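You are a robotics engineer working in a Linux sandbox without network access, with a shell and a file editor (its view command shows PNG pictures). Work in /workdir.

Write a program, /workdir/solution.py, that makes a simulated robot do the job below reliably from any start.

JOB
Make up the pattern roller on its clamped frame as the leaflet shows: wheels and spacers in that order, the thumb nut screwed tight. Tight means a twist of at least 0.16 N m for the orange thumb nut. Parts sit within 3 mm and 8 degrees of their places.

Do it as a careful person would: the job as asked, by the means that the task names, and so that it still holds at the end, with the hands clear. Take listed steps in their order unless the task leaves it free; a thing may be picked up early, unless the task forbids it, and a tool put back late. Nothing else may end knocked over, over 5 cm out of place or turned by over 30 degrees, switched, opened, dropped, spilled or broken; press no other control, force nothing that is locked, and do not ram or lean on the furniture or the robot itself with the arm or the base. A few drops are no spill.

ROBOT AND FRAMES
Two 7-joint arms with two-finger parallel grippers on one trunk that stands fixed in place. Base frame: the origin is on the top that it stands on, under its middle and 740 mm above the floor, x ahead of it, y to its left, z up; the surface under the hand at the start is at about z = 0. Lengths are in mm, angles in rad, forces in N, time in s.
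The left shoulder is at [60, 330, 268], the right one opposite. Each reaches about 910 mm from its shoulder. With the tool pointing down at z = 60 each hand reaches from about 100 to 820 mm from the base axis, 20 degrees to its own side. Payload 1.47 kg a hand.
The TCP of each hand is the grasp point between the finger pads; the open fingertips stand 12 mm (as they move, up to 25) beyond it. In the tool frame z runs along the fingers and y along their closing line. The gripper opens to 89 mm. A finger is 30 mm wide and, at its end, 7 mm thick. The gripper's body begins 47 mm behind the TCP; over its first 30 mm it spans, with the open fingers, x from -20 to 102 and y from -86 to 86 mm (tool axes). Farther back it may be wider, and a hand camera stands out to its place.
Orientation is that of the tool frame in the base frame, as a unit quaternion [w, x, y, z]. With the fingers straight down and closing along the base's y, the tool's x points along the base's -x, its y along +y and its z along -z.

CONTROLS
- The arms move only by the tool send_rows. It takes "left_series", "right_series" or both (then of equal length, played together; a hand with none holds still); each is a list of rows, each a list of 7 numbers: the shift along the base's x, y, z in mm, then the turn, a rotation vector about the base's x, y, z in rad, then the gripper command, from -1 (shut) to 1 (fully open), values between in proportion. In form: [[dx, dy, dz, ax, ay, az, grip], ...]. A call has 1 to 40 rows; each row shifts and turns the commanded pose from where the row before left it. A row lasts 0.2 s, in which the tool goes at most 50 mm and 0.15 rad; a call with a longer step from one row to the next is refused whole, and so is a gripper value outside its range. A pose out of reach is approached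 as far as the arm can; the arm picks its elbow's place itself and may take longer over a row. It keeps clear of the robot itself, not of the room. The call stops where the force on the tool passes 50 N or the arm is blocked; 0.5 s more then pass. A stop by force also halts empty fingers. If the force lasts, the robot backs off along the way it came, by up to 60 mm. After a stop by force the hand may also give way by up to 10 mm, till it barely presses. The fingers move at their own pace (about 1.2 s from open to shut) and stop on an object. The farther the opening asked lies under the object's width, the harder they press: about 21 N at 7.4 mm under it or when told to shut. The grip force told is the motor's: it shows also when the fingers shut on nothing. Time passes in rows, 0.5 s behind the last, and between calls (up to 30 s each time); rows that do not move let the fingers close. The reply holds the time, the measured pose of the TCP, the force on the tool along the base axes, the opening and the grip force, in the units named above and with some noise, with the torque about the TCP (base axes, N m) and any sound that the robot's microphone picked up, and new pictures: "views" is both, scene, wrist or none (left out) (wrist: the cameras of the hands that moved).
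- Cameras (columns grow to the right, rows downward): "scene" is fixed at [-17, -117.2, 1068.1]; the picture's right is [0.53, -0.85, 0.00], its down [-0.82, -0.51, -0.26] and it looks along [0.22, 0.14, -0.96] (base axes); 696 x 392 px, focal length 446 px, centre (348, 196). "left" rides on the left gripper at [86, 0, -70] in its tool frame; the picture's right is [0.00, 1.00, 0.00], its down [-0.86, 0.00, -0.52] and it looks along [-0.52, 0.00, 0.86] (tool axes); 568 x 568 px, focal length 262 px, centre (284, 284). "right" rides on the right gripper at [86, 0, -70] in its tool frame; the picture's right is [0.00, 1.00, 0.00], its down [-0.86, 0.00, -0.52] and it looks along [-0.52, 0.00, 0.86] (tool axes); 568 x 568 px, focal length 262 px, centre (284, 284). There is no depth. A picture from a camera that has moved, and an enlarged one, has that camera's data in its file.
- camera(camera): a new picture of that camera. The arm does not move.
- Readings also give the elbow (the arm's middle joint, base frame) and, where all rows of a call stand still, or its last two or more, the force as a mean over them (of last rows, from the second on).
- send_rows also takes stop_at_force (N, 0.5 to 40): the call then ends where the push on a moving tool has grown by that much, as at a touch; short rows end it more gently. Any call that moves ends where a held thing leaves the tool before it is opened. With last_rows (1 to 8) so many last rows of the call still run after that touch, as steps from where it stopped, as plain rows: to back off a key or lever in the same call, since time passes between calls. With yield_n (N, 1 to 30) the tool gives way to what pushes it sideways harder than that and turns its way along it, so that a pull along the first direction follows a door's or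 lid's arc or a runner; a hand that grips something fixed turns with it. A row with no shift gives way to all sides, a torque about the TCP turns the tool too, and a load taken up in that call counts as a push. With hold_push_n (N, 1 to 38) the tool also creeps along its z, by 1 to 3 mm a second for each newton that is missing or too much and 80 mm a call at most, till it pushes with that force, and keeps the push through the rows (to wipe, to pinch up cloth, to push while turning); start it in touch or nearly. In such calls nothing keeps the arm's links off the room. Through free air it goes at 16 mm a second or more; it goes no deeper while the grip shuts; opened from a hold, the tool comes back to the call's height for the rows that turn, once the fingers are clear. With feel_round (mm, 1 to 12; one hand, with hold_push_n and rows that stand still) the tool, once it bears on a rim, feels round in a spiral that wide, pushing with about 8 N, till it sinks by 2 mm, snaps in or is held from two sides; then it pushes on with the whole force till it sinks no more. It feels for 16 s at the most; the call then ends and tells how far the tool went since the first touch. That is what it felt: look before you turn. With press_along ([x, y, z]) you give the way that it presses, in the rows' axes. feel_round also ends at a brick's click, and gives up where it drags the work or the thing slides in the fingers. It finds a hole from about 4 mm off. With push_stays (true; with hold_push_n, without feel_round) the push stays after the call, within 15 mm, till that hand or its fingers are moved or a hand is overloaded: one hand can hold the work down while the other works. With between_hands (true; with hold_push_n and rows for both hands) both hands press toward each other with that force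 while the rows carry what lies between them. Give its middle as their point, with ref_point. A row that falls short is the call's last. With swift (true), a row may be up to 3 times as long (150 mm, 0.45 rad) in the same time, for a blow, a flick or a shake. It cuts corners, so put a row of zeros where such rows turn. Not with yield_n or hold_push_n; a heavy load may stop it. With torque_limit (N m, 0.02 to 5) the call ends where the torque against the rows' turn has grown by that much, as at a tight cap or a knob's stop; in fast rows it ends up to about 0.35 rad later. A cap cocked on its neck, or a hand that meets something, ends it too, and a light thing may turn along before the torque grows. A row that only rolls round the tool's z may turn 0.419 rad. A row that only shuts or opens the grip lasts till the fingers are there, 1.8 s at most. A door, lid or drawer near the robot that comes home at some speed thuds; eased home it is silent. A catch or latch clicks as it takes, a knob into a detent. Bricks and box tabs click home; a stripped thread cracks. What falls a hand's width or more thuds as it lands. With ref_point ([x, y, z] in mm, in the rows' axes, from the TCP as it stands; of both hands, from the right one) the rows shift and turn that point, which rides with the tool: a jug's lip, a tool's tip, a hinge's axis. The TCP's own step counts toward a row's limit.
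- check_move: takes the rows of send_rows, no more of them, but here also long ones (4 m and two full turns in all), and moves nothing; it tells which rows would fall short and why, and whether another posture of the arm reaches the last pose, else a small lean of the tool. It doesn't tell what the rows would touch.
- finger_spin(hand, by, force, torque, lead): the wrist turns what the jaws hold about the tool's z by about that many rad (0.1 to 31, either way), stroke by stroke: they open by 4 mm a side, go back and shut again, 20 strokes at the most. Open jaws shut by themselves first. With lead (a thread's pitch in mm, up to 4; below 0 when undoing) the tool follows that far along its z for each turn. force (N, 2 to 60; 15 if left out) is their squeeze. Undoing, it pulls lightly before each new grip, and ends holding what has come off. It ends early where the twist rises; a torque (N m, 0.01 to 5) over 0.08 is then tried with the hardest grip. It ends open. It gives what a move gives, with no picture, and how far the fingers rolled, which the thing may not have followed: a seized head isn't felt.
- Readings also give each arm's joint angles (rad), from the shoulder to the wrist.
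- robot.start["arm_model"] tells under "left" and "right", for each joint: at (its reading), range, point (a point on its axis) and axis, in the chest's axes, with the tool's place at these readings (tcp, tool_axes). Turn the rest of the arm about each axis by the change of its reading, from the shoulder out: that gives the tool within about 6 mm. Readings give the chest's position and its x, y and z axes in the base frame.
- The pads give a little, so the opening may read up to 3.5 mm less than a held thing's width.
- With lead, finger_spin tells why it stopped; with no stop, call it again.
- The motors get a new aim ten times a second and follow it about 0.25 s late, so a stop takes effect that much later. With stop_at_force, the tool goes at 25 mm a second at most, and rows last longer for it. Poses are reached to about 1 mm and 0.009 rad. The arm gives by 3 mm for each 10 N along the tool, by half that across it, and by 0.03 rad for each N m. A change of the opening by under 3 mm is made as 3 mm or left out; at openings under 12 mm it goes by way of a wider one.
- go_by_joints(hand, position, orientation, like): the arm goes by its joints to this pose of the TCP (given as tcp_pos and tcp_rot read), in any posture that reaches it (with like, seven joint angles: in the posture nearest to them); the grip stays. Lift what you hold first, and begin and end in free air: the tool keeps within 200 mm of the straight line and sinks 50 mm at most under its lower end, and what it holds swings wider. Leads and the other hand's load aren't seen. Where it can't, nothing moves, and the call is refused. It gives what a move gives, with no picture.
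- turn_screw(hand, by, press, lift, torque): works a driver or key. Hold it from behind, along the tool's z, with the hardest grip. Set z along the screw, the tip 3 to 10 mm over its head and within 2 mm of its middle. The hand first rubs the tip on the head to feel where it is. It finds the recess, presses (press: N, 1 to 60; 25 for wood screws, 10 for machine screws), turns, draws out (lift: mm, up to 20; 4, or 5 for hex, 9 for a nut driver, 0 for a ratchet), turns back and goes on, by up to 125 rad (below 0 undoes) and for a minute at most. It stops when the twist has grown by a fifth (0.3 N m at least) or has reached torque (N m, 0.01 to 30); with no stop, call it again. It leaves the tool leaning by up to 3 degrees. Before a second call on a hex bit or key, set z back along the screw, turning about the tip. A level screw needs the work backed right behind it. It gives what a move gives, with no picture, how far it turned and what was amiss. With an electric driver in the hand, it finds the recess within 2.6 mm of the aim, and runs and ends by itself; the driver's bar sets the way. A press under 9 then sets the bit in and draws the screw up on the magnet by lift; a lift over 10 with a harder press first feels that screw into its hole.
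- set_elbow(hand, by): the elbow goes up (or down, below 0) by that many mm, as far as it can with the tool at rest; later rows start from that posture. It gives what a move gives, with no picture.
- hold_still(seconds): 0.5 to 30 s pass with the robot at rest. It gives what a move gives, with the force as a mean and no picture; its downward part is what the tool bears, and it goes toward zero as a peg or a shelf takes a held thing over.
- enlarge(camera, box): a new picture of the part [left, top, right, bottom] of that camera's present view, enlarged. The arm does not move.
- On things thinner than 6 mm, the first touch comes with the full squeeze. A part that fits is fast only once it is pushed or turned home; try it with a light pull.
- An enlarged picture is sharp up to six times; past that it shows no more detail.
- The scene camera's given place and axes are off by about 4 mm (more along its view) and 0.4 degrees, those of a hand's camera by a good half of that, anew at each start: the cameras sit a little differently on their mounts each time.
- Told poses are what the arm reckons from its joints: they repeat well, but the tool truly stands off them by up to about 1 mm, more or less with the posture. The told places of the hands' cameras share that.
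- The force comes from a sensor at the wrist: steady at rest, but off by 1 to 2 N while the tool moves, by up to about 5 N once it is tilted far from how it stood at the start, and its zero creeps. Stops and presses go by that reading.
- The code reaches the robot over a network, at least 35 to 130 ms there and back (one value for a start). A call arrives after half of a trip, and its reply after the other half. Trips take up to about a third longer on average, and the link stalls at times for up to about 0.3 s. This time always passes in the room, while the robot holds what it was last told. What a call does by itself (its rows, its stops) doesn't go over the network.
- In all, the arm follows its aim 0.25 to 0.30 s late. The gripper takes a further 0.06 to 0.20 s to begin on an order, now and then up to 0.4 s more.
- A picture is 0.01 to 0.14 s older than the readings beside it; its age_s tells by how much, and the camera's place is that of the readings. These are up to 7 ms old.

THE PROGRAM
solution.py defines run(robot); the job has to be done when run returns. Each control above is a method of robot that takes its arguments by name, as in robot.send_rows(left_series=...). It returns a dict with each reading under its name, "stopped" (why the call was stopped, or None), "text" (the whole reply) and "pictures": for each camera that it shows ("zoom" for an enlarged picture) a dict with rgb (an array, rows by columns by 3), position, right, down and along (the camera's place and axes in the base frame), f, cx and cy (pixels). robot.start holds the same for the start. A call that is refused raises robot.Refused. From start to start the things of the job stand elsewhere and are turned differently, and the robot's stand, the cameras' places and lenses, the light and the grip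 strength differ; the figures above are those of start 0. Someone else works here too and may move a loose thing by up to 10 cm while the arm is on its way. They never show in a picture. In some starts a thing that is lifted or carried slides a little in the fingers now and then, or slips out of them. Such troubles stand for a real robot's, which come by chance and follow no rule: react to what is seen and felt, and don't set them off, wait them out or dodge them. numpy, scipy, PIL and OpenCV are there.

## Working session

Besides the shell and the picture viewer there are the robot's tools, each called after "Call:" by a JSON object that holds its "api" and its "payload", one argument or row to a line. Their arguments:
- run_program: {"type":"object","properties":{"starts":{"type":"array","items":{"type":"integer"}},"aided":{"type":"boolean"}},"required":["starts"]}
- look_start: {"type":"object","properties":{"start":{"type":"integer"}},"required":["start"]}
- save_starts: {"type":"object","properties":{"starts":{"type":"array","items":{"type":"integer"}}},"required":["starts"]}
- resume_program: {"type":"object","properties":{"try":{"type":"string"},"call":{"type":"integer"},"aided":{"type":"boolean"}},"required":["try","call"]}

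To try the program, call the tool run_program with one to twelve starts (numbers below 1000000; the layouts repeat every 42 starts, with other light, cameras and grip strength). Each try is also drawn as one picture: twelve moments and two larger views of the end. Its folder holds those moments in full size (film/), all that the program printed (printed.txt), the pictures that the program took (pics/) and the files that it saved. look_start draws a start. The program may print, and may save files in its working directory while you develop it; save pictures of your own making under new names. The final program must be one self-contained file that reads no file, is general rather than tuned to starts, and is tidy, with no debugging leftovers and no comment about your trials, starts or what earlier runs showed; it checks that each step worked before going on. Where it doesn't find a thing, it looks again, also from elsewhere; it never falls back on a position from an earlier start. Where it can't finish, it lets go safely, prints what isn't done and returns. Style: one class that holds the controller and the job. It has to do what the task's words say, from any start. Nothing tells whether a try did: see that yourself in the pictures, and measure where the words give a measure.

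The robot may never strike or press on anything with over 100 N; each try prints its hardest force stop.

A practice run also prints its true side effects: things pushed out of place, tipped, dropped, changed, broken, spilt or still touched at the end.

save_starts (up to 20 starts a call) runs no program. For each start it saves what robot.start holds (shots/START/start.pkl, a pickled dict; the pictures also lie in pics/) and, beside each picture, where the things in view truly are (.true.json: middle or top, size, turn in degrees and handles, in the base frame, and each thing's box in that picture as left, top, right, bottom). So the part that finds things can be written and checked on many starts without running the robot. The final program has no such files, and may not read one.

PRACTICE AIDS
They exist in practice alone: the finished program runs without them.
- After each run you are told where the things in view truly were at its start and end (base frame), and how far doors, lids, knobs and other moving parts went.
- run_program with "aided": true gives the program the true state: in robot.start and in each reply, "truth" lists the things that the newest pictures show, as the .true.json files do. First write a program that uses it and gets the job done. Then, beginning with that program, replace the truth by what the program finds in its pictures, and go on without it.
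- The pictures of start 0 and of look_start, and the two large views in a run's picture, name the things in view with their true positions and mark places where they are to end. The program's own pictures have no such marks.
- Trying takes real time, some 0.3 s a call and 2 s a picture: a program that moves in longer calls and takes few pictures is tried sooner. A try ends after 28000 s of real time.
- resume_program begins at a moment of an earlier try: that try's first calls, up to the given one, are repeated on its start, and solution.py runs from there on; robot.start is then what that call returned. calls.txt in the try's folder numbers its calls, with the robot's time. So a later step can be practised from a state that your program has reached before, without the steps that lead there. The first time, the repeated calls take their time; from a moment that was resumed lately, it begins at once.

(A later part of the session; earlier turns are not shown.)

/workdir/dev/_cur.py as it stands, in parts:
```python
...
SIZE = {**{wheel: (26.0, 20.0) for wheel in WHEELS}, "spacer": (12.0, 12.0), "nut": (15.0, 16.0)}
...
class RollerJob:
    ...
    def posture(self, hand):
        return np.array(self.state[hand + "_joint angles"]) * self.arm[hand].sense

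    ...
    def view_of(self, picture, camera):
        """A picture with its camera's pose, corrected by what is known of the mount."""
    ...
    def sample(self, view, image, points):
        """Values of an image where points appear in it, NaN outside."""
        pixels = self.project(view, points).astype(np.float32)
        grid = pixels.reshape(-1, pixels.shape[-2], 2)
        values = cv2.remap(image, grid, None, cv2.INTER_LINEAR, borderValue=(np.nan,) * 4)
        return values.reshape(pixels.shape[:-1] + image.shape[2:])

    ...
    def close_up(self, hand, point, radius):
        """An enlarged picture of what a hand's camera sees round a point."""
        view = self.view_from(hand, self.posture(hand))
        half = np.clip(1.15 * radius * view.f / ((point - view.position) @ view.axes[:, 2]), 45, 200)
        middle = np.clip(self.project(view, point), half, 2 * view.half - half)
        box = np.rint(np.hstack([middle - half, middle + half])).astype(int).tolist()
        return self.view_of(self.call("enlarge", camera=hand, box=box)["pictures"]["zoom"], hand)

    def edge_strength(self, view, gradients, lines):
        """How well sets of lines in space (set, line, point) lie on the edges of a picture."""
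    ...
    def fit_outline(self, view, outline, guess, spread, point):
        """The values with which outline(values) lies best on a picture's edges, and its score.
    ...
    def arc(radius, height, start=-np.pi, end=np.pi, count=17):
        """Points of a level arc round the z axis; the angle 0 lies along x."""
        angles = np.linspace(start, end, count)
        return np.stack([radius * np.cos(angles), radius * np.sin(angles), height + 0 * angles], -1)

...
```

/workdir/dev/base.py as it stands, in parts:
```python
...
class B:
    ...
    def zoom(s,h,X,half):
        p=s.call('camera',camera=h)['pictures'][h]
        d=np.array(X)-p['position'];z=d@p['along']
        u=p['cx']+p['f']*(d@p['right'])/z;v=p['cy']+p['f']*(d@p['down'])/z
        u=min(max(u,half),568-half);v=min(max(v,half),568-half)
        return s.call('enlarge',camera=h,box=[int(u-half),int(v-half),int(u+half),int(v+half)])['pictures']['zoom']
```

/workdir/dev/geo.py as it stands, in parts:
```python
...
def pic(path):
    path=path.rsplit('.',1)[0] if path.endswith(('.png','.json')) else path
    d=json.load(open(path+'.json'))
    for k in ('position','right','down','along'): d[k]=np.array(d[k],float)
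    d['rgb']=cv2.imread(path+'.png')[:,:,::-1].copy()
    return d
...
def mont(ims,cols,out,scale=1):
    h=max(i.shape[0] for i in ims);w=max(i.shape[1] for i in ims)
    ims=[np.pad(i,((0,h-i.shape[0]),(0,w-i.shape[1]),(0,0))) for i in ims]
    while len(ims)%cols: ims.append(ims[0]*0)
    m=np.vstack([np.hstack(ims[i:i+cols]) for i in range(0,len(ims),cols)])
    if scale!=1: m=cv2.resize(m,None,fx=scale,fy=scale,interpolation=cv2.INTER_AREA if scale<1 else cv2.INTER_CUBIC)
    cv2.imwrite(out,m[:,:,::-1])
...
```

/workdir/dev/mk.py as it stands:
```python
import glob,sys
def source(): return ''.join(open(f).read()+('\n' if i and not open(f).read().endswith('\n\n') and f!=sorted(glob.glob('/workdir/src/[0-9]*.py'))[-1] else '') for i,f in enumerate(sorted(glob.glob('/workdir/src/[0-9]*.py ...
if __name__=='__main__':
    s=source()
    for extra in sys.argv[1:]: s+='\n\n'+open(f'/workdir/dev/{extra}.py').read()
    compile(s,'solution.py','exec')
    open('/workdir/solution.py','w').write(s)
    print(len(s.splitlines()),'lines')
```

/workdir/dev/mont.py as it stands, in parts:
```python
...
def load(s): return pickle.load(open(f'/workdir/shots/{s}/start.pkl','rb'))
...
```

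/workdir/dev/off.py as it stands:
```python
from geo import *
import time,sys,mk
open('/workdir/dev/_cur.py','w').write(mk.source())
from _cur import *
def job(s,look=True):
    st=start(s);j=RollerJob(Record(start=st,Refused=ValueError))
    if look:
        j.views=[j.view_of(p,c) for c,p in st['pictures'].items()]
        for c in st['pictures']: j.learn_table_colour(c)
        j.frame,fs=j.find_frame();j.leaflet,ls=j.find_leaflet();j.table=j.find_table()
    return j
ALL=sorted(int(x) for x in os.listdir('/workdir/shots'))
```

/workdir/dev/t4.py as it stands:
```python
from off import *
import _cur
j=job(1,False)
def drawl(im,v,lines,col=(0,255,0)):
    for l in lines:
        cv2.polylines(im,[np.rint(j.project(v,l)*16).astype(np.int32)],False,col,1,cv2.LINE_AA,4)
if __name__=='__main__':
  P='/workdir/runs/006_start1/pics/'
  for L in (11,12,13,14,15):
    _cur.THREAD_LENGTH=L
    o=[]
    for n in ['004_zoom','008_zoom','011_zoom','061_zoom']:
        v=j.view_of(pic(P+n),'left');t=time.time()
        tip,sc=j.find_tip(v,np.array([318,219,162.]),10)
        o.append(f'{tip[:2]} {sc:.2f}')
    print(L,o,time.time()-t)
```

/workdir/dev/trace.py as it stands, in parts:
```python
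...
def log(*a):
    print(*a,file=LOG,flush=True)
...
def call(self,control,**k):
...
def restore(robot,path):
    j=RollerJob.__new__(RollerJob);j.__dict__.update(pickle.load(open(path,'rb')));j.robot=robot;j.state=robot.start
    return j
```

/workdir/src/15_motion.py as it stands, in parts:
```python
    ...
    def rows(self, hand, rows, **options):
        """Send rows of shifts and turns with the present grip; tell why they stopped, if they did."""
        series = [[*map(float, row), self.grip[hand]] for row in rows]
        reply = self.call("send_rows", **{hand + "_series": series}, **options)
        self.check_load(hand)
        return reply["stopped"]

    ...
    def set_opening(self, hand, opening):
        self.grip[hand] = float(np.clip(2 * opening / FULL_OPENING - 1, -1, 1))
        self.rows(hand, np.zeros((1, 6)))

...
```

```bash
cd /workdir; grep -n "REFUSED\|stopped\|checkp" runs/014_start1/log.txt | cut -c1-200; tail -22 runs/014_start1/log.txt | cut -c1-260; ls runs/014_start1/pics | grep png | tr '\n' ' '
```

```text
1:== checkpoint 0 fetch ('green',)
60:== checkpoint 37 fetch ('spacer',)
124:== checkpoint 77 fetch ('red',)
157:== checkpoint 102 fetch ('spacer',)
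191:== checkpoint 127 fetch ('blue',)
213:143 204.8 send_rows l {'stop_at_force': 9.0} [  0.2   -0.23 -13.5 ]  -> [314.9 222.  184.8] F [-0.3, -0.2, 0.0] Tz 0.01 w 52.1 26.6 {'stopped': "stopped in row 3 (left hand): the force on the tool
214:144 212.4 send_rows l {'hold_push_n': 8, 'feel_round': 5} [0. 0. 0.]  -> [314.8 223.3 119.4] F [-0.2, 0.0, 1.0] Tz 0.0 w 52.1 27.5 {'stopped': 'stopped in row 5 (left hand): it sank and bears agai
219:== checkpoint 148 fetch ('spacer',)
250:173 254.2 send_rows l {'stop_at_force': 9.0} [  0.56   0.51 -13.8 ]  -> [315.1 222.3 187.4] F [-0.7, 0.2, 0.5] Tz 0.0 w 23.6 28.0 {'stopped': "stopped in row 3 (left hand): the force on the tool c
251:174 259.2 send_rows l {'hold_push_n': 8, 'feel_round': 5} [0. 0. 0.]  -> [314.4 222.9 141.9] F [-0.7, 0.1, 0.2] Tz 0.0 w 23.6 27.7 {'stopped': 'stopped in row 5 (left hand): it sank and bears agai
252:175 260.5 send_rows l {'stop_at_force': 5.0} [ 0.19 -0.13 -1.6 ]  -> [314.7 222.7 141.8] F [-0.7, 0.2, 0.8] Tz 0.0 w 23.6 27.7 {'stopped': "stopped in row 1 (left hand): the force on the tool chan
256:== checkpoint 178 fetch ('yellow',)
279:195 289.8 send_rows l {'stop_at_force': 9.0} [  0.79   0.13 -14.1 ]  -> [315.2 222.4 185. ] F [-0.6, -0.1, 0.7] Tz 0.01 w 51.7 26.9 {'stopped': "stopped in row 3 (left hand): the force on the tool
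280:196 297.3 send_rows l {'hold_push_n': 8, 'feel_round': 5} [0. 0. 0.]  -> [314.4 221.6 151.7] F [0.0, 1.2, 1.1] Tz 0.0 w 51.7 27.1 {'stopped': 'stopped in row 5 (left hand): it sank and bears again
281:197 298.5 send_rows l {'stop_at_force': 5.0} [ 0.15  0.19 -1.7 ]  -> [314.4 221.6 151.7] F [-0.5, 0.3, 0.9] Tz 0.0 w 51.7 26.8 {'stopped': "stopped in row 1 (left hand): the force on the tool chan
285:== checkpoint 200 fetch ('nut',)
322:226 338.8 send_rows r {'stop_at_force': 4.0} [  0.15   0.08 -14.6 ]  -> [315.3 221.9 189. ] F [-0.3, -0.3, 0.2] Tz 0.0 w 30.8 27.8 {'stopped': "stopped in row 3 (right hand): the force on the tool
truth {'name': 'orange thumb nut', 'centre': [124.0, 55.0, 8.0], 'size': [31.0, 31.0, 16.0], 'yaw': 31.0, 'tilt': 0, 'foot_top_z': [0.0, 16.0]}
213 320.1 send_rows r {'stop_at_force': 5.0} [  0.5   -0.2  -38.73]  -> [124.9  54.8  56. ] F [0.1, 0.2, -0.2] Tz 0.01 w 55.3 0.0 
214 321.5 send_rows r {'stop_at_force': 5.0} [ -0.9    0.2  -16.98]  -> [124.1  55.7  39.5] F [0.0, 0.3, -0.3] Tz 0.01 w 55.3 0.2 
215 322.7 send_rows r {'stop_at_force': 5.0} [ -0.1   -0.7  -10.23]  -> [124.3  54.8  29. ] F [0.1, 0.5, -0.1] Tz 0.01 w 55.3 0.1 
216 324.1 send_rows r {} [0. 0. 0.]  -> [124.4  54.9  29. ] F [0.3, 0.5, -0.2] Tz 0.01 w 30.8 27.9 
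217 327.5 send_rows r {'stop_at_force': 20.0} [-0.4   0.1  65.27]  -> [123.4  54.8  95.4] F [0.0, 0.2, -0.4] Tz 0.0 w 30.8 28.3 
## pick [] True 1.3s
## route ['right'] 3 0.1s
218 328.6 go_by_joints r {}  0.03 -> [124.   53.4 144.9] F [0.0, 0.4, -0.4] Tz 0.0 w 30.8 27.4 
219 329.9 go_by_joints r {}  0.12 -> [257.2  88.5 237.1] F [-0.1, 0.2, -0.5] Tz 0.0 w 30.8 27.8 
220 332.0 go_by_joints r {}  0.01 -> [288.1 160.2 242.6] F [0.3, 0.3, -0.3] Tz 0.01 w 30.8 27.8 
221 334.1 go_by_joints r {}  0.07 -> [315.4 221.9 227. ] F [0.0, 0.2, -0.4] Tz 0.0 w 30.8 28.5 
222 enlarge {'camera': 'right', 'box': [222, 281, 346, 406]}
load [-0.01  0.   29.  ] [{'name': 'orange thumb nut', 'centre': [315.0, 222.0, 206.0], 'size': [31.0, 31.0, 16.0], 'yaw': 151.0, 'tilt': 1, 'foot_top_z': [198.0, 214.0]}]
223 335.4 send_rows r {'stop_at_force': 8.0} [  0.35   0.18 -14.  ]  -> [315.3 222.3 212.4] F [0.0, 0.3, -0.4] Tz 0.01 w 30.8 27.9 
224 336.5 send_rows r {'stop_at_force': 8.0} [  0.45  -0.22 -10.4 ]  -> [316.  221.9 202. ] F [0.0, 0.2, 0.1] Tz 0.01 w 30.8 27.9 
225 337.5 send_rows r {'stop_at_force': 8.0} [-0.25  0.18 -7.  ]  -> [315.6 222.  195.6] F [0.1, 0.3, -0.6] Tz 0.0 w 30.8 28.2 
NUT right [315.75 222.08 162.  ] namespace(kind='nut', foot=array([-0.01,  0.  , 29.  ]), level=array([[ 0.26,  0.97,  0.  ],
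       [ 0.97, -0.26,  0.  ],
       [ 0.  ,  0.  , -1.  ]]))
226 338.8 send_rows r {'stop_at_force': 4.0} [  0.15   0.08 -14.6 ]  -> [315.3 221.9 189. ] F [-0.3, -0.3, 0.2] Tz 0.0 w 30.8 27.8 {'stopped': "stopped in row 3 (right hand): the force on the tool changed by as much as was asked; the commanded pose now lies on
227 enlarge {'camera': 'right', 'box': [190, 239, 376, 426]}
000_left.png 000_right.png 000_scene.png 007_zoom.png 009_zoom.png 012_zoom.png 014_zoom.png 016_zoom.png 019_zoom.png 024_right.png 025_zoom.png 035_zoom.png 045_zoom.png 056_zoom.png 058_zoom.png 060_zoom.png 063_zoom.png 065_zoom.png 067_zoom.png 072_left.png 073_zoom.png 083_zoom.png 094_zoom.png 103_right.png 104_zoom.png 114_zoom.png 124_zoom.png 133_left.png 134_zoom.png 144_zoom.png 153_zoom.png 156_left.png 157_zoom.png 167_zoom.png 177_zoom.png 185_left.png 186_zoom.png 200_zoom.png 211_zoom.png 215_left.png 216_zoom.png 225_zoom.png 235_zoom.png 247_right.png 248_zoom.png 259_zoom.png 264_zoom.png 
```

```bash
cd /workdir/dev; python3 - <<'E'
from geo import *
import re
L=open('/workdir/runs/014_start1/log.txt').read().splitlines()
ns=[int(l.split()[0]) for i,l in enumerate(L) if 'enlarge' in l and not (i+1<len(L) and 'find_tip' in L[i+1])]
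print(ns)
fs=sorted(glob.glob('/workdir/runs/014_start1/pics/*zoom.png'))
ims=[pic(f)['rgb'] for f in fs if int(os.path.basename(f)[:3]) in ns]
mont(ims,6,'/workdir/view/a.png',0.55)
E
```

```text
[21, 29, 37, 61, 69, 77, 86, 94, 102, 111, 119, 127, 131, 139, 148, 156, 169, 178, 183, 191, 200, 212, 222, 227]
```

View /workdir/view/a.png

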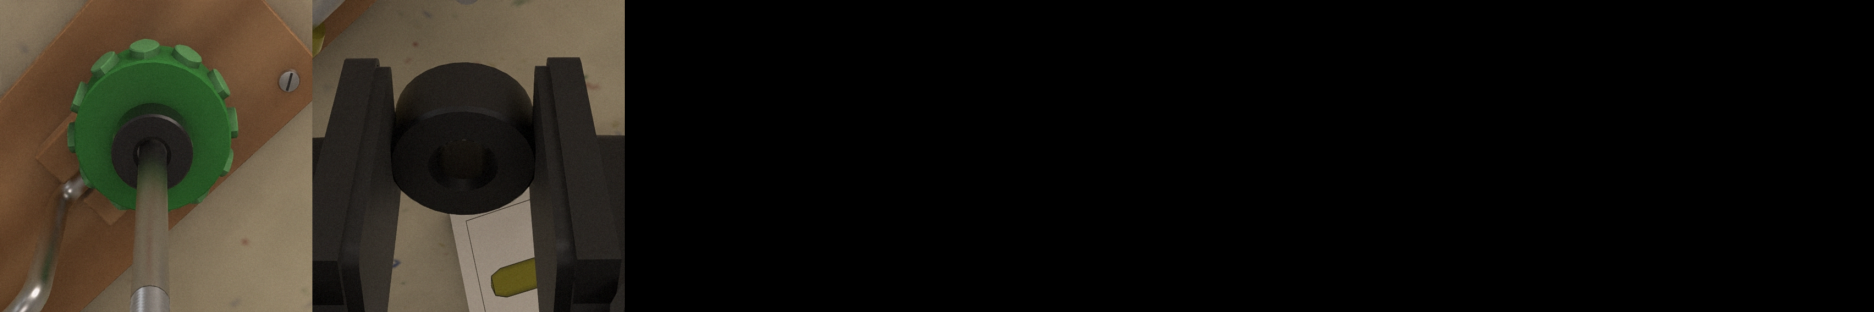

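```bash
cd /workdir/dev; tail -5 ../runs/014_start1/calls.txt; head -8 ../runs/014_start1/calls.txt; python3 - <<'E'
from geo import *
fs=sorted(glob.glob('/workdir/runs/014_start1/pics/*zoom.png'))
fs=fs[6:9]+fs[15:]
ims=[pic(f)['rgb'] for f in fs]
mont(ims,6,'/workdir/view/a.png',0.55)
E
```

```text
223 335.4 s send_rows
224 336.5 s send_rows
225 337.5 s send_rows
226 338.8 s send_rows
227 338.8 s enlarge
1 2.2 s send_rows
2 4.4 s go_by_joints
3 6.6 s go_by_joints
4 7.8 s go_by_joints
5 9.1 s go_by_joints
6 9.2 s enlarge
7 11.3 s go_by_joints
8 11.4 s enlarge
```

View /workdir/view/a.png

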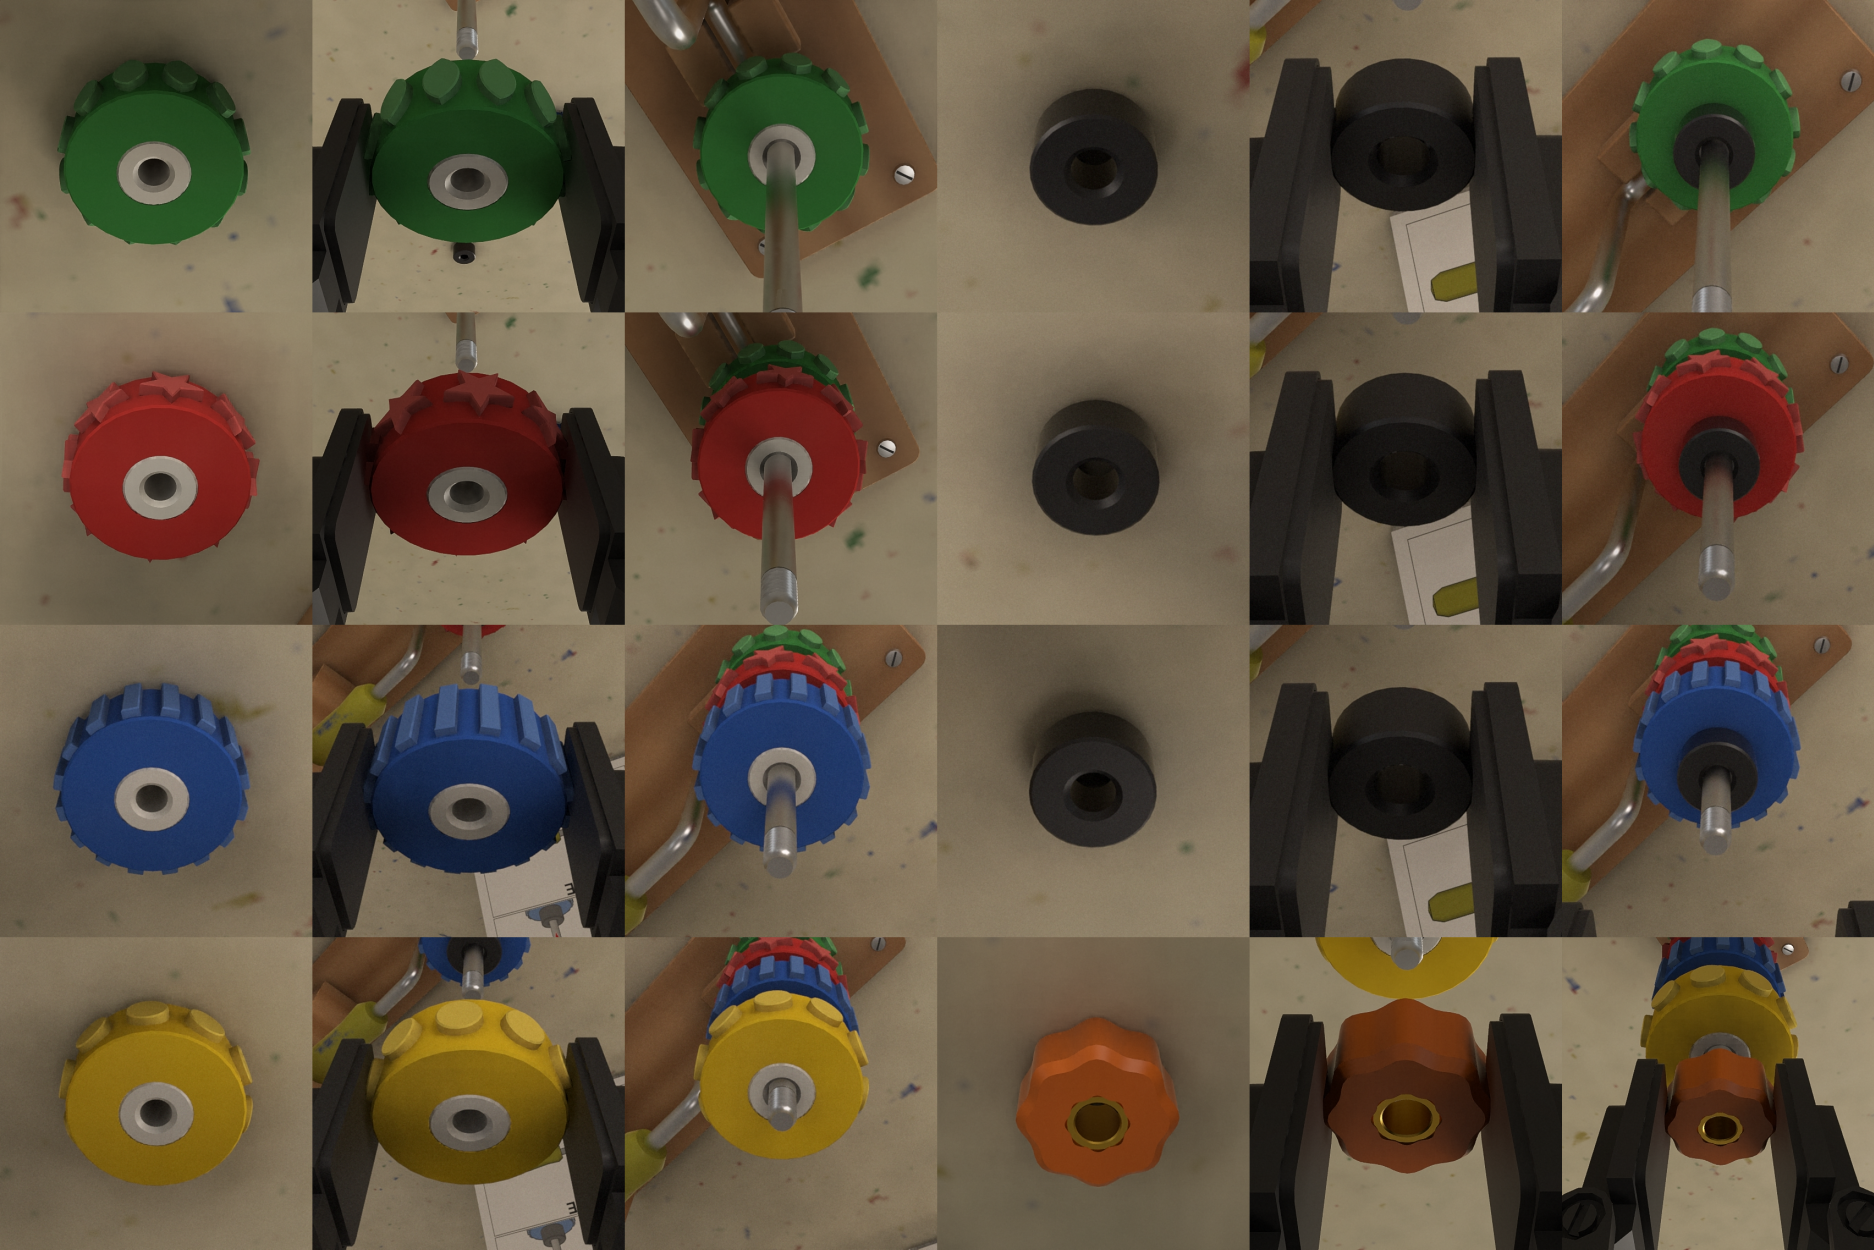

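```bash
cd /workdir; cat > dev/probe2.py <<'E'
def run(robot):
    j=restore(robot,'/workdir/runs/014_start1/state_200.pkl');h='right';j.grip[h]=-1
    def nut():
        j.close_up(h,j.stations[h].tip,30);log('   ',[t for t in j.truth if 'nut' in t['name']],j.posture(h))
    j.rows(h,np.zeros((5,6)),hold_push_n=6,feel_round=3);nut()
    for by in (3.14,3.14,6.28,12.56):
        r=j.call('finger_spin',hand=h,by=by,lead=1.25,torque=0.2);nut()
        log(r['text'])
E
python3 dev/mk.py trace probe2
```

```text
1047 lines
```

Call:
{"api": "resume_program", "payload": {
  "try": "014_start1",
  "call": 227,
  "aided": true
}}

```text
start 1: the program ran to its end; ended at 455 s after 10 calls; force stops 0; side effects: none; picture: runs/015_start1/film.png
truly, at the start (base frame, mm): green leaf wheel middle [335.0, 91.0, 10.0], turned 156.0 degrees; black spacer middle [475.0, 442.0, 6.0], turned 15.0 degrees; red star wheel middle [289.0, 349.0, 10.0], turned 61.0 degrees; black spacer middle [656.0, 312.0, 6.0], turned -84.0 degrees; blue stripe wheel middle [476.0, 341.0, 10.0], turned -102.0 degrees; black spacer middle [190.0, 259.0, 6.0], turned 5.0 degrees; yellow dot wheel middle [535.0, 518.0, 10.0], turned -166.0 degrees; orange thumb nut middle [124.0, 55.0, 8.0], turned 31.0 degrees; leaflet middle [531.0, -25.0, 133.0], turned -155.0 degrees
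truly, at the end (base frame, mm): green leaf wheel middle [315.0, 223.0, 41.0], turned 156.0 degrees; black spacer middle [315.0, 222.0, 89.0], turned 89.0 degrees; red star wheel middle [315.0, 223.0, 73.0], turned -170.0 degrees; black spacer middle [315.0, 223.0, 57.0], turned 12.0 degrees; blue stripe wheel middle [315.0, 223.0, 105.0], turned -123.0 degrees; black spacer middle [315.0, 222.0, 121.0], turned -115.0 degrees; yellow dot wheel middle [314.0, 223.0, 137.0], turned 149.0 degrees; orange thumb nut middle [315.0, 223.0, 160.0], turned 151.0 degrees; leaflet middle [531.0, -25.0, 133.0], turned -155.0 degrees
```

```bash
cd /workdir; cat $(ls -d runs/* | tail -1)/log.txt | cut -c1-600 | grep -v "^left_\|^chest\|^right_[egf]"
```

```text
201 345.0 send_rows r {'hold_push_n': 6, 'feel_round': 3} [0. 0. 0.]  -> [314.1 222.2 185.1] F [0.1, 1.2, 0.3] Tz 0.01 w 30.8 28.2 {'stopped': 'stopped in row 5 (right hand): it sank and bears again, or is held from two sides; the commanded pose is now the measured one', 'the right tool went since the first touch': [-0.8, 0.0, -4.0], 'stopped in row 5 (right hand)': 'it sank and bears again, or is held from two sides; the commanded pose is now the measured one'}
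202 enlarge {'camera': 'right', 'box': [212, 267, 356, 411]}
    [{'name': 'orange thumb nut', 'centre': [315.0, 223.0, 165.0], 'size': [31.0, 31.0, 16.0], 'yaw': 151.0, 'tilt': 0, 'foot_top_z': [157.0, 173.0]}] [ 1.07  0.5   0.09  1.49 -0.04  1.15 -2.24]
203 353.3 finger_spin r {'by': 3.14, 'lead': 1.25, 'torque': 0.2}   -> [315.4 222.6 184.3] F [0.0, 0.2, -0.2] Tz 0.01 w 45.6 0.0 {'fingers rolled': 3.142, 'strokes': 2}
204 enlarge {'camera': 'right', 'box': [210, 264, 357, 411]}
    [{'name': 'orange thumb nut', 'centre': [315.0, 223.0, 164.0], 'size': [31.0, 31.0, 16.0], 'yaw': -29.0, 'tilt': 0, 'foot_top_z': [156.0, 172.0]}] [ 1.19  0.51 -0.07  1.48  0.04  1.15  0.85]
t: 353.3
right_tcp_pos: [315.4, 222.6, 184.3]
right_tcp_rot: [0.0, 0.991, 0.131, 0.001]
right_mean force: [-0.17, 0.4, -0.21]
right_joint angles: [1.194, 0.508, -0.072, 1.482, 0.037, 1.154, 0.855]
fingers rolled: 3.142
strokes: 2
205 371.9 finger_spin r {'by': 3.14, 'lead': 1.25, 'torque': 0.2}   -> [315.9 222.5 183.7] F [0.2, 0.4, -0.2] Tz 0.01 w 45.6 0.1 {'fingers rolled': 3.142, 'strokes': 3}
206 enlarge {'camera': 'right', 'box': [210, 265, 357, 412]}
    [{'name': 'orange thumb nut', 'centre': [315.0, 223.0, 163.0], 'size': [31.0, 31.0, 16.0], 'yaw': 151.0, 'tilt': 0, 'foot_top_z': [155.0, 171.0]}] [ 1.13  0.51  0.02  1.48 -0.01  1.15  0.89]
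t: 371.9
right_tcp_pos: [315.9, 222.5, 183.7]
right_tcp_rot: [0.001, 0.992, 0.129, 0.002]
right_mean force: [0.04, 0.22, -0.4]
right_joint angles: [1.126, 0.508, 0.017, 1.482, -0.014, 1.152, 0.888]
fingers rolled: 3.142
strokes: 3
207 401.4 finger_spin r {'by': 6.28, 'lead': 1.25, 'torque': 0.2}   -> [314.7 222.5 182.8] F [-0.3, 0.2, -0.4] Tz 0.01 w 45.6 0.1 {'fingers rolled': 6.283, 'strokes': 4}
208 enlarge {'camera': 'right', 'box': [211, 263, 359, 411]}
    [{'name': 'orange thumb nut', 'centre': [315.0, 223.0, 162.0], 'size': [31.0, 31.0, 16.0], 'yaw': 151.0, 'tilt': 0, 'foot_top_z': [154.0, 170.0]}] [ 1.04  0.51  0.14  1.48 -0.08  1.16  0.93]
t: 401.4
right_tcp_pos: [314.7, 222.5, 182.8]
right_tcp_rot: [0.002, 0.992, 0.129, 0.003]
right_mean force: [-0.22, 0.16, -0.39]
right_joint angles: [1.037, 0.511, 0.136, 1.482, -0.08, 1.155, 0.929]
fingers rolled: 6.283
strokes: 4
209 454.8 finger_spin r {'by': 12.56, 'lead': 1.25, 'torque': 0.2}   -> [315.  222.5 179.9] F [0.1, 0.4, -0.5] Tz 0.0 w 45.6 0.2 {'fingers rolled': 12.566, 'strokes': 6}
210 enlarge {'camera': 'right', 'box': [209, 267, 358, 417]}
    [{'name': 'orange thumb nut', 'centre': [315.0, 223.0, 160.0], 'size': [31.0, 31.0, 16.0], 'yaw': 151.0, 'tilt': 0, 'foot_top_z': [152.0, 168.0]}] [ 0.96  0.52  0.23  1.49 -0.13  1.15  0.97]
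t: 454.8
right_tcp_pos: [315.0, 222.5, 179.9]
right_tcp_rot: [0.002, 0.992, 0.123, 0.002]
right_mean force: [-0.17, 0.53, -0.56]
right_joint angles: [0.963, 0.52, 0.229, 1.485, -0.129, 1.152, 0.969]
fingers rolled: 12.566
strokes: 6
```

```bash
cd /workdir; cat > dev/probe2.py <<'E'
def run(robot):
    j=restore(robot,'/workdir/runs/014_start1/state_200.pkl');h='right';j.grip[h]=0.02
    def nut():
        j.close_up(h,j.stations[h].tip,30);log('   ',[t for t in j.truth if 'nut' in t['name']],j.posture(h))
    for by in (31,):
        r=j.call('finger_spin',hand=h,by=by,lead=1.25,torque=0.22);nut()
        log(r['text'])
    j.set_opening(h,0)
    for lim in (0.17,):
        j.rows(h,[[0,0,0,0,0,-0.01]]*20,torque_limit=lim);nut()
    for k in range(12):
        j.rows(h,[[0,0,0,0,0,-0.02],[0]*6,[0]*6])
    nut()
E
python3 dev/mk.py trace probe2; tail -2 runs/015_start1/calls.txt
```

```text
1052 lines
236 454.8 s finger_spin
237 454.9 s enlarge
```

Call:
{"api": "resume_program", "payload": {
  "try": "015_start1",
  "call": 237,
  "aided": true
}}

```text
start 1: the program ran to its end; ended at 533 s after 18 calls; force stops 0; side effects: roll knob is still touched; picture: runs/016_start1/film.png
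truly, at the start (base frame, mm): green leaf wheel middle [335.0, 91.0, 10.0], turned 156.0 degrees; black spacer middle [475.0, 442.0, 6.0], turned 15.0 degrees; red star wheel middle [289.0, 349.0, 10.0], turned 61.0 degrees; black spacer middle [656.0, 312.0, 6.0], turned -84.0 degrees; blue stripe wheel middle [476.0, 341.0, 10.0], turned -102.0 degrees; black spacer middle [190.0, 259.0, 6.0], turned 5.0 degrees; yellow dot wheel middle [535.0, 518.0, 10.0], turned -166.0 degrees; orange thumb nut middle [124.0, 55.0, 8.0], turned 31.0 degrees; leaflet middle [531.0, -25.0, 133.0], turned -155.0 degrees
truly, at the end (base frame, mm): green leaf wheel middle [315.0, 223.0, 41.0], turned 156.0 degrees; black spacer middle [315.0, 222.0, 89.0], turned 89.0 degrees; red star wheel middle [315.0, 223.0, 73.0], turned -170.0 degrees; black spacer middle [315.0, 223.0, 57.0], turned 12.0 degrees; blue stripe wheel middle [315.0, 223.0, 105.0], turned -123.0 degrees; black spacer middle [315.0, 222.0, 121.0], turned -115.0 degrees; yellow dot wheel middle [314.0, 223.0, 137.0], turned 149.0 degrees; orange thumb nut middle [315.0, 223.0, 157.0], turned 151.0 degrees; leaflet middle [531.0, -25.0, 133.0], turned -155.0 degrees
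```

```bash
cd /workdir; cat $(ls -d runs/* | tail -1)/log.txt | cut -c1-600 | grep -v "^left_\|^chest\|^right_[egf]"
```

```text
201 515.7 finger_spin r {'by': 31, 'lead': 1.25, 'torque': 0.22}   -> [314.6 222.6 177. ] F [-0.2, 0.5, -0.4] Tz 0.01 w 45.6 0.1 {'stopped': 'the twist at the wrist rose to the torque asked for', 'fingers rolled': 12.252, 'strokes': 7}
202 enlarge {'camera': 'right', 'box': [209, 271, 362, 424]}
    [{'name': 'orange thumb nut', 'centre': [315.0, 223.0, 157.0], 'size': [31.0, 31.0, 16.0], 'yaw': 158.0, 'tilt': 0, 'foot_top_z': [149.0, 165.0]}] [ 0.82  0.55  0.42  1.49 -0.25  1.16  0.03]
t: 515.7
right_tcp_pos: [314.6, 222.6, 177.0]
right_tcp_rot: [0.006, 0.808, 0.589, 0.004]
right_mean force: [-0.15, 0.56, -0.49]
right_joint angles: [0.822, 0.546, 0.421, 1.491, -0.25, 1.155, 0.03]
fingers rolled: 12.252
strokes: 7
stopped: the twist at the wrist rose to the torque asked for
203 517.1 send_rows r {} [0. 0. 0.]  -> [314.5 222.6 177. ] F [0.0, 0.5, -0.2] Tz 0.01 w 30.8 28.1 
204 518.2 send_rows r {'torque_limit': 0.17} [0. 0. 0.]  -> [314.5 222.6 177. ] F [-0.2, 0.4, -0.6] Tz -0.04 w 30.8 27.3 {'stopped': 'stopped in row 3 (right hand): the torque grew by the amount asked; the commanded pose is now the measured one', 'stopped in row 3 (right hand)': 'the torque grew by the amount asked; the commanded pose is now the measured one'}
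205 enlarge {'camera': 'right', 'box': [209, 272, 362, 426]}
    [{'name': 'orange thumb nut', 'centre': [315.0, 223.0, 157.0], 'size': [31.0, 31.0, 16.0], 'yaw': 158.0, 'tilt': 0, 'foot_top_z': [149.0, 165.0]}] [ 0.82  0.55  0.42  1.49 -0.25  1.16  0.04]
206 519.4 send_rows r {} [0. 0. 0.]  -> [314.5 222.6 177. ] F [-0.1, 0.6, -0.7] Tz 0.28 w 30.8 27.6 
207 520.6 send_rows r {} [0. 0. 0.]  -> [314.5 222.6 176.9] F [-0.3, 0.6, -0.7] Tz 0.28 w 30.8 27.8 
208 521.8 send_rows r {} [0. 0. 0.]  -> [314.5 222.6 176.9] F [-0.2, 0.7, -0.8] Tz 0.24 w 30.8 28.4 
209 523.0 send_rows r {} [0. 0. 0.]  -> [314.5 222.6 176.9] F [-0.1, 0.7, -0.5] Tz 0.27 w 30.8 28.0 
210 524.1 send_rows r {} [0. 0. 0.]  -> [314.5 222.6 176.9] F [-0.2, 1.0, -0.5] Tz 0.27 w 30.8 27.9 
211 525.3 send_rows r {} [0. 0. 0.]  -> [314.5 222.6 176.8] F [0.0, 0.9, -0.8] Tz 0.26 w 30.8 28.2 
212 526.5 send_rows r {} [0. 0. 0.]  -> [314.5 222.7 176.8] F [-0.1, 0.7, -0.3] Tz 0.23 w 30.8 28.2 
213 527.7 send_rows r {} [0. 0. 0.]  -> [314.5 222.5 176.8] F [0.0, 0.5, -0.2] Tz 0.29 w 30.8 27.9 
214 528.9 send_rows r {} [0. 0. 0.]  -> [314.5 222.5 176.8] F [0.2, 0.3, -0.2] Tz 0.33 w 30.8 28.3 
215 530.1 send_rows r {} [0. 0. 0.]  -> [314.5 222.5 176.8] F [0.4, 0.8, -0.5] Tz 0.33 w 30.8 28.0 
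216 531.3 send_rows r {} [0. 0. 0.]  -> [314.5 222.6 176.8] F [0.2, 0.4, -0.5] Tz 0.3 w 30.8 27.5 
217 532.5 send_rows r {} [0. 0. 0.]  -> [314.6 222.6 176.8] F [0.6, 0.6, -0.5] Tz 0.28 w 30.8 27.3 
218 enlarge {'camera': 'right', 'box': [210, 272, 364, 426]}
    [{'name': 'orange thumb nut', 'centre': [315.0, 223.0, 157.0], 'size': [31.0, 31.0, 16.0], 'yaw': 151.0, 'tilt': 0, 'foot_top_z': [149.0, 165.0]}] [ 0.85  0.55  0.38  1.49 -0.23  1.16  0.25]
```

```bash
cd /workdir/dev; cat > t5.py <<'E'
from t4 import *
S=pickle.load(open('/workdir/runs/014_start1/state_200.pkl','rb'));j.mount=S['mount']
P='/workdir/runs/014_start1/pics/'
T=[('025','right','green',(335,91)),('073','left','spacer',(656,312)),('104','right','red',(289,349)),('134','left','spacer',(475,442)),('157','left','blue',(476,341)),('186','left','spacer',(190,259)),('216','left','yellow',(535,518)),('248','right','nut',(124,55))]
if __name__=='__main__':
  ims=[]
  for n,h,k,xy in T:
    v=j.view_of(pic(P+n+'_zoom'),h);H=SIZE[k][1];c=np.array([*xy,H])
    r0={'spacer':11.8,'nut':6.2}.get(k,10)
    out=lambda p: (j.arc(1,0,count=41)[None]*p[:,2,None,None]+np.insert(p[:,:2],2,H,1)[:,None])[:,None]
    p,sc=j.fit_outline(v,out,np.array([*xy,r0]),np.array([3,3,.6]),c)
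    im=np.log(v.rgb.astype(np.float32)+12);sm=cv2.GaussianBlur(im,(0,0),1.0);G=[cv2.Sobel(sm,-1,*o,scale=1/3) for o in((1,0),(0,1))]
    R=np.arange(3,SIZE[k][0]+1,0.05);s=j.edge_strength(v,G,out(np.array([[p[0],p[1],r] for r in R])))
    pk=[f'{R[i]:.2f}:{s[i]:.2f}' for i in range(2,len(R)-2) if s[i]==s[i-2:i+3].max() and s[i]>0.2]
    print(k,p,round(sc,2),pk)
    # top view
    g=np.stack(np.meshgrid(np.linspace(-1,1,450),np.linspace(-1,1,450),[0.]),-1)[:,:,0]*(SIZE[k][0]+3)+[p[0],p[1],H]
    ims.append(np.clip(255*(np.nan_to_num(j.sample(v,v.rgb.astype(np.float32),g))/255)**.6,0,255).astype(np.uint8))
  mont(ims,4,'/workdir/view/a.png')
E
python3 t5.py
```

```text
green [334.89  89.63   9.92] 0.89 ['4.05:0.53', '4.45:0.52', '5.65:0.56', '9.90:0.88', '23.40:0.64', '24.00:0.66', '25.25:0.23']
spacer [656.46 311.47  11.95] 0.81 ['3.95:0.41', '4.15:0.45', '5.35:0.31', '6.00:0.28', '10.95:0.25', '11.20:0.26', '12.00:0.74']
red [289.88 349.48   9.86] 0.9 ['4.25:0.72', '5.40:0.42', '5.80:0.27', '9.85:0.88', '23.35:0.49', '23.95:0.72']
spacer [475.41 441.77  12.04] 0.82 ['4.00:0.43', '4.55:0.29', '5.40:0.29', '5.80:0.29', '11.25:0.26', '12.05:0.76']
blue [474.95 340.57   9.98] 0.89 ['4.30:0.67', '5.60:0.42', '10.00:0.87', '23.45:0.52', '24.05:0.60', '25.05:0.23', '25.65:0.24', '26.15:0.27']
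spacer [189.61 258.2   11.97] 0.82 ['3.50:0.24', '4.30:0.50', '5.45:0.39', '6.00:0.33', '11.15:0.32', '11.45:0.29', '12.00:0.78']
yellow [534.88 518.44   9.98] 0.86 ['4.25:0.74', '5.55:0.36', '9.95:0.84', '23.60:0.51', '24.05:0.69', '25.40:0.21']
nut [123.96  54.11   5.3 ] 0.64 ['3.95:0.45', '4.30:0.49', '4.85:0.39', '5.30:0.47', '5.95:0.39', '6.20:0.40', '13.45:0.26', '13.65:0.27', '14.10:0.23']
```

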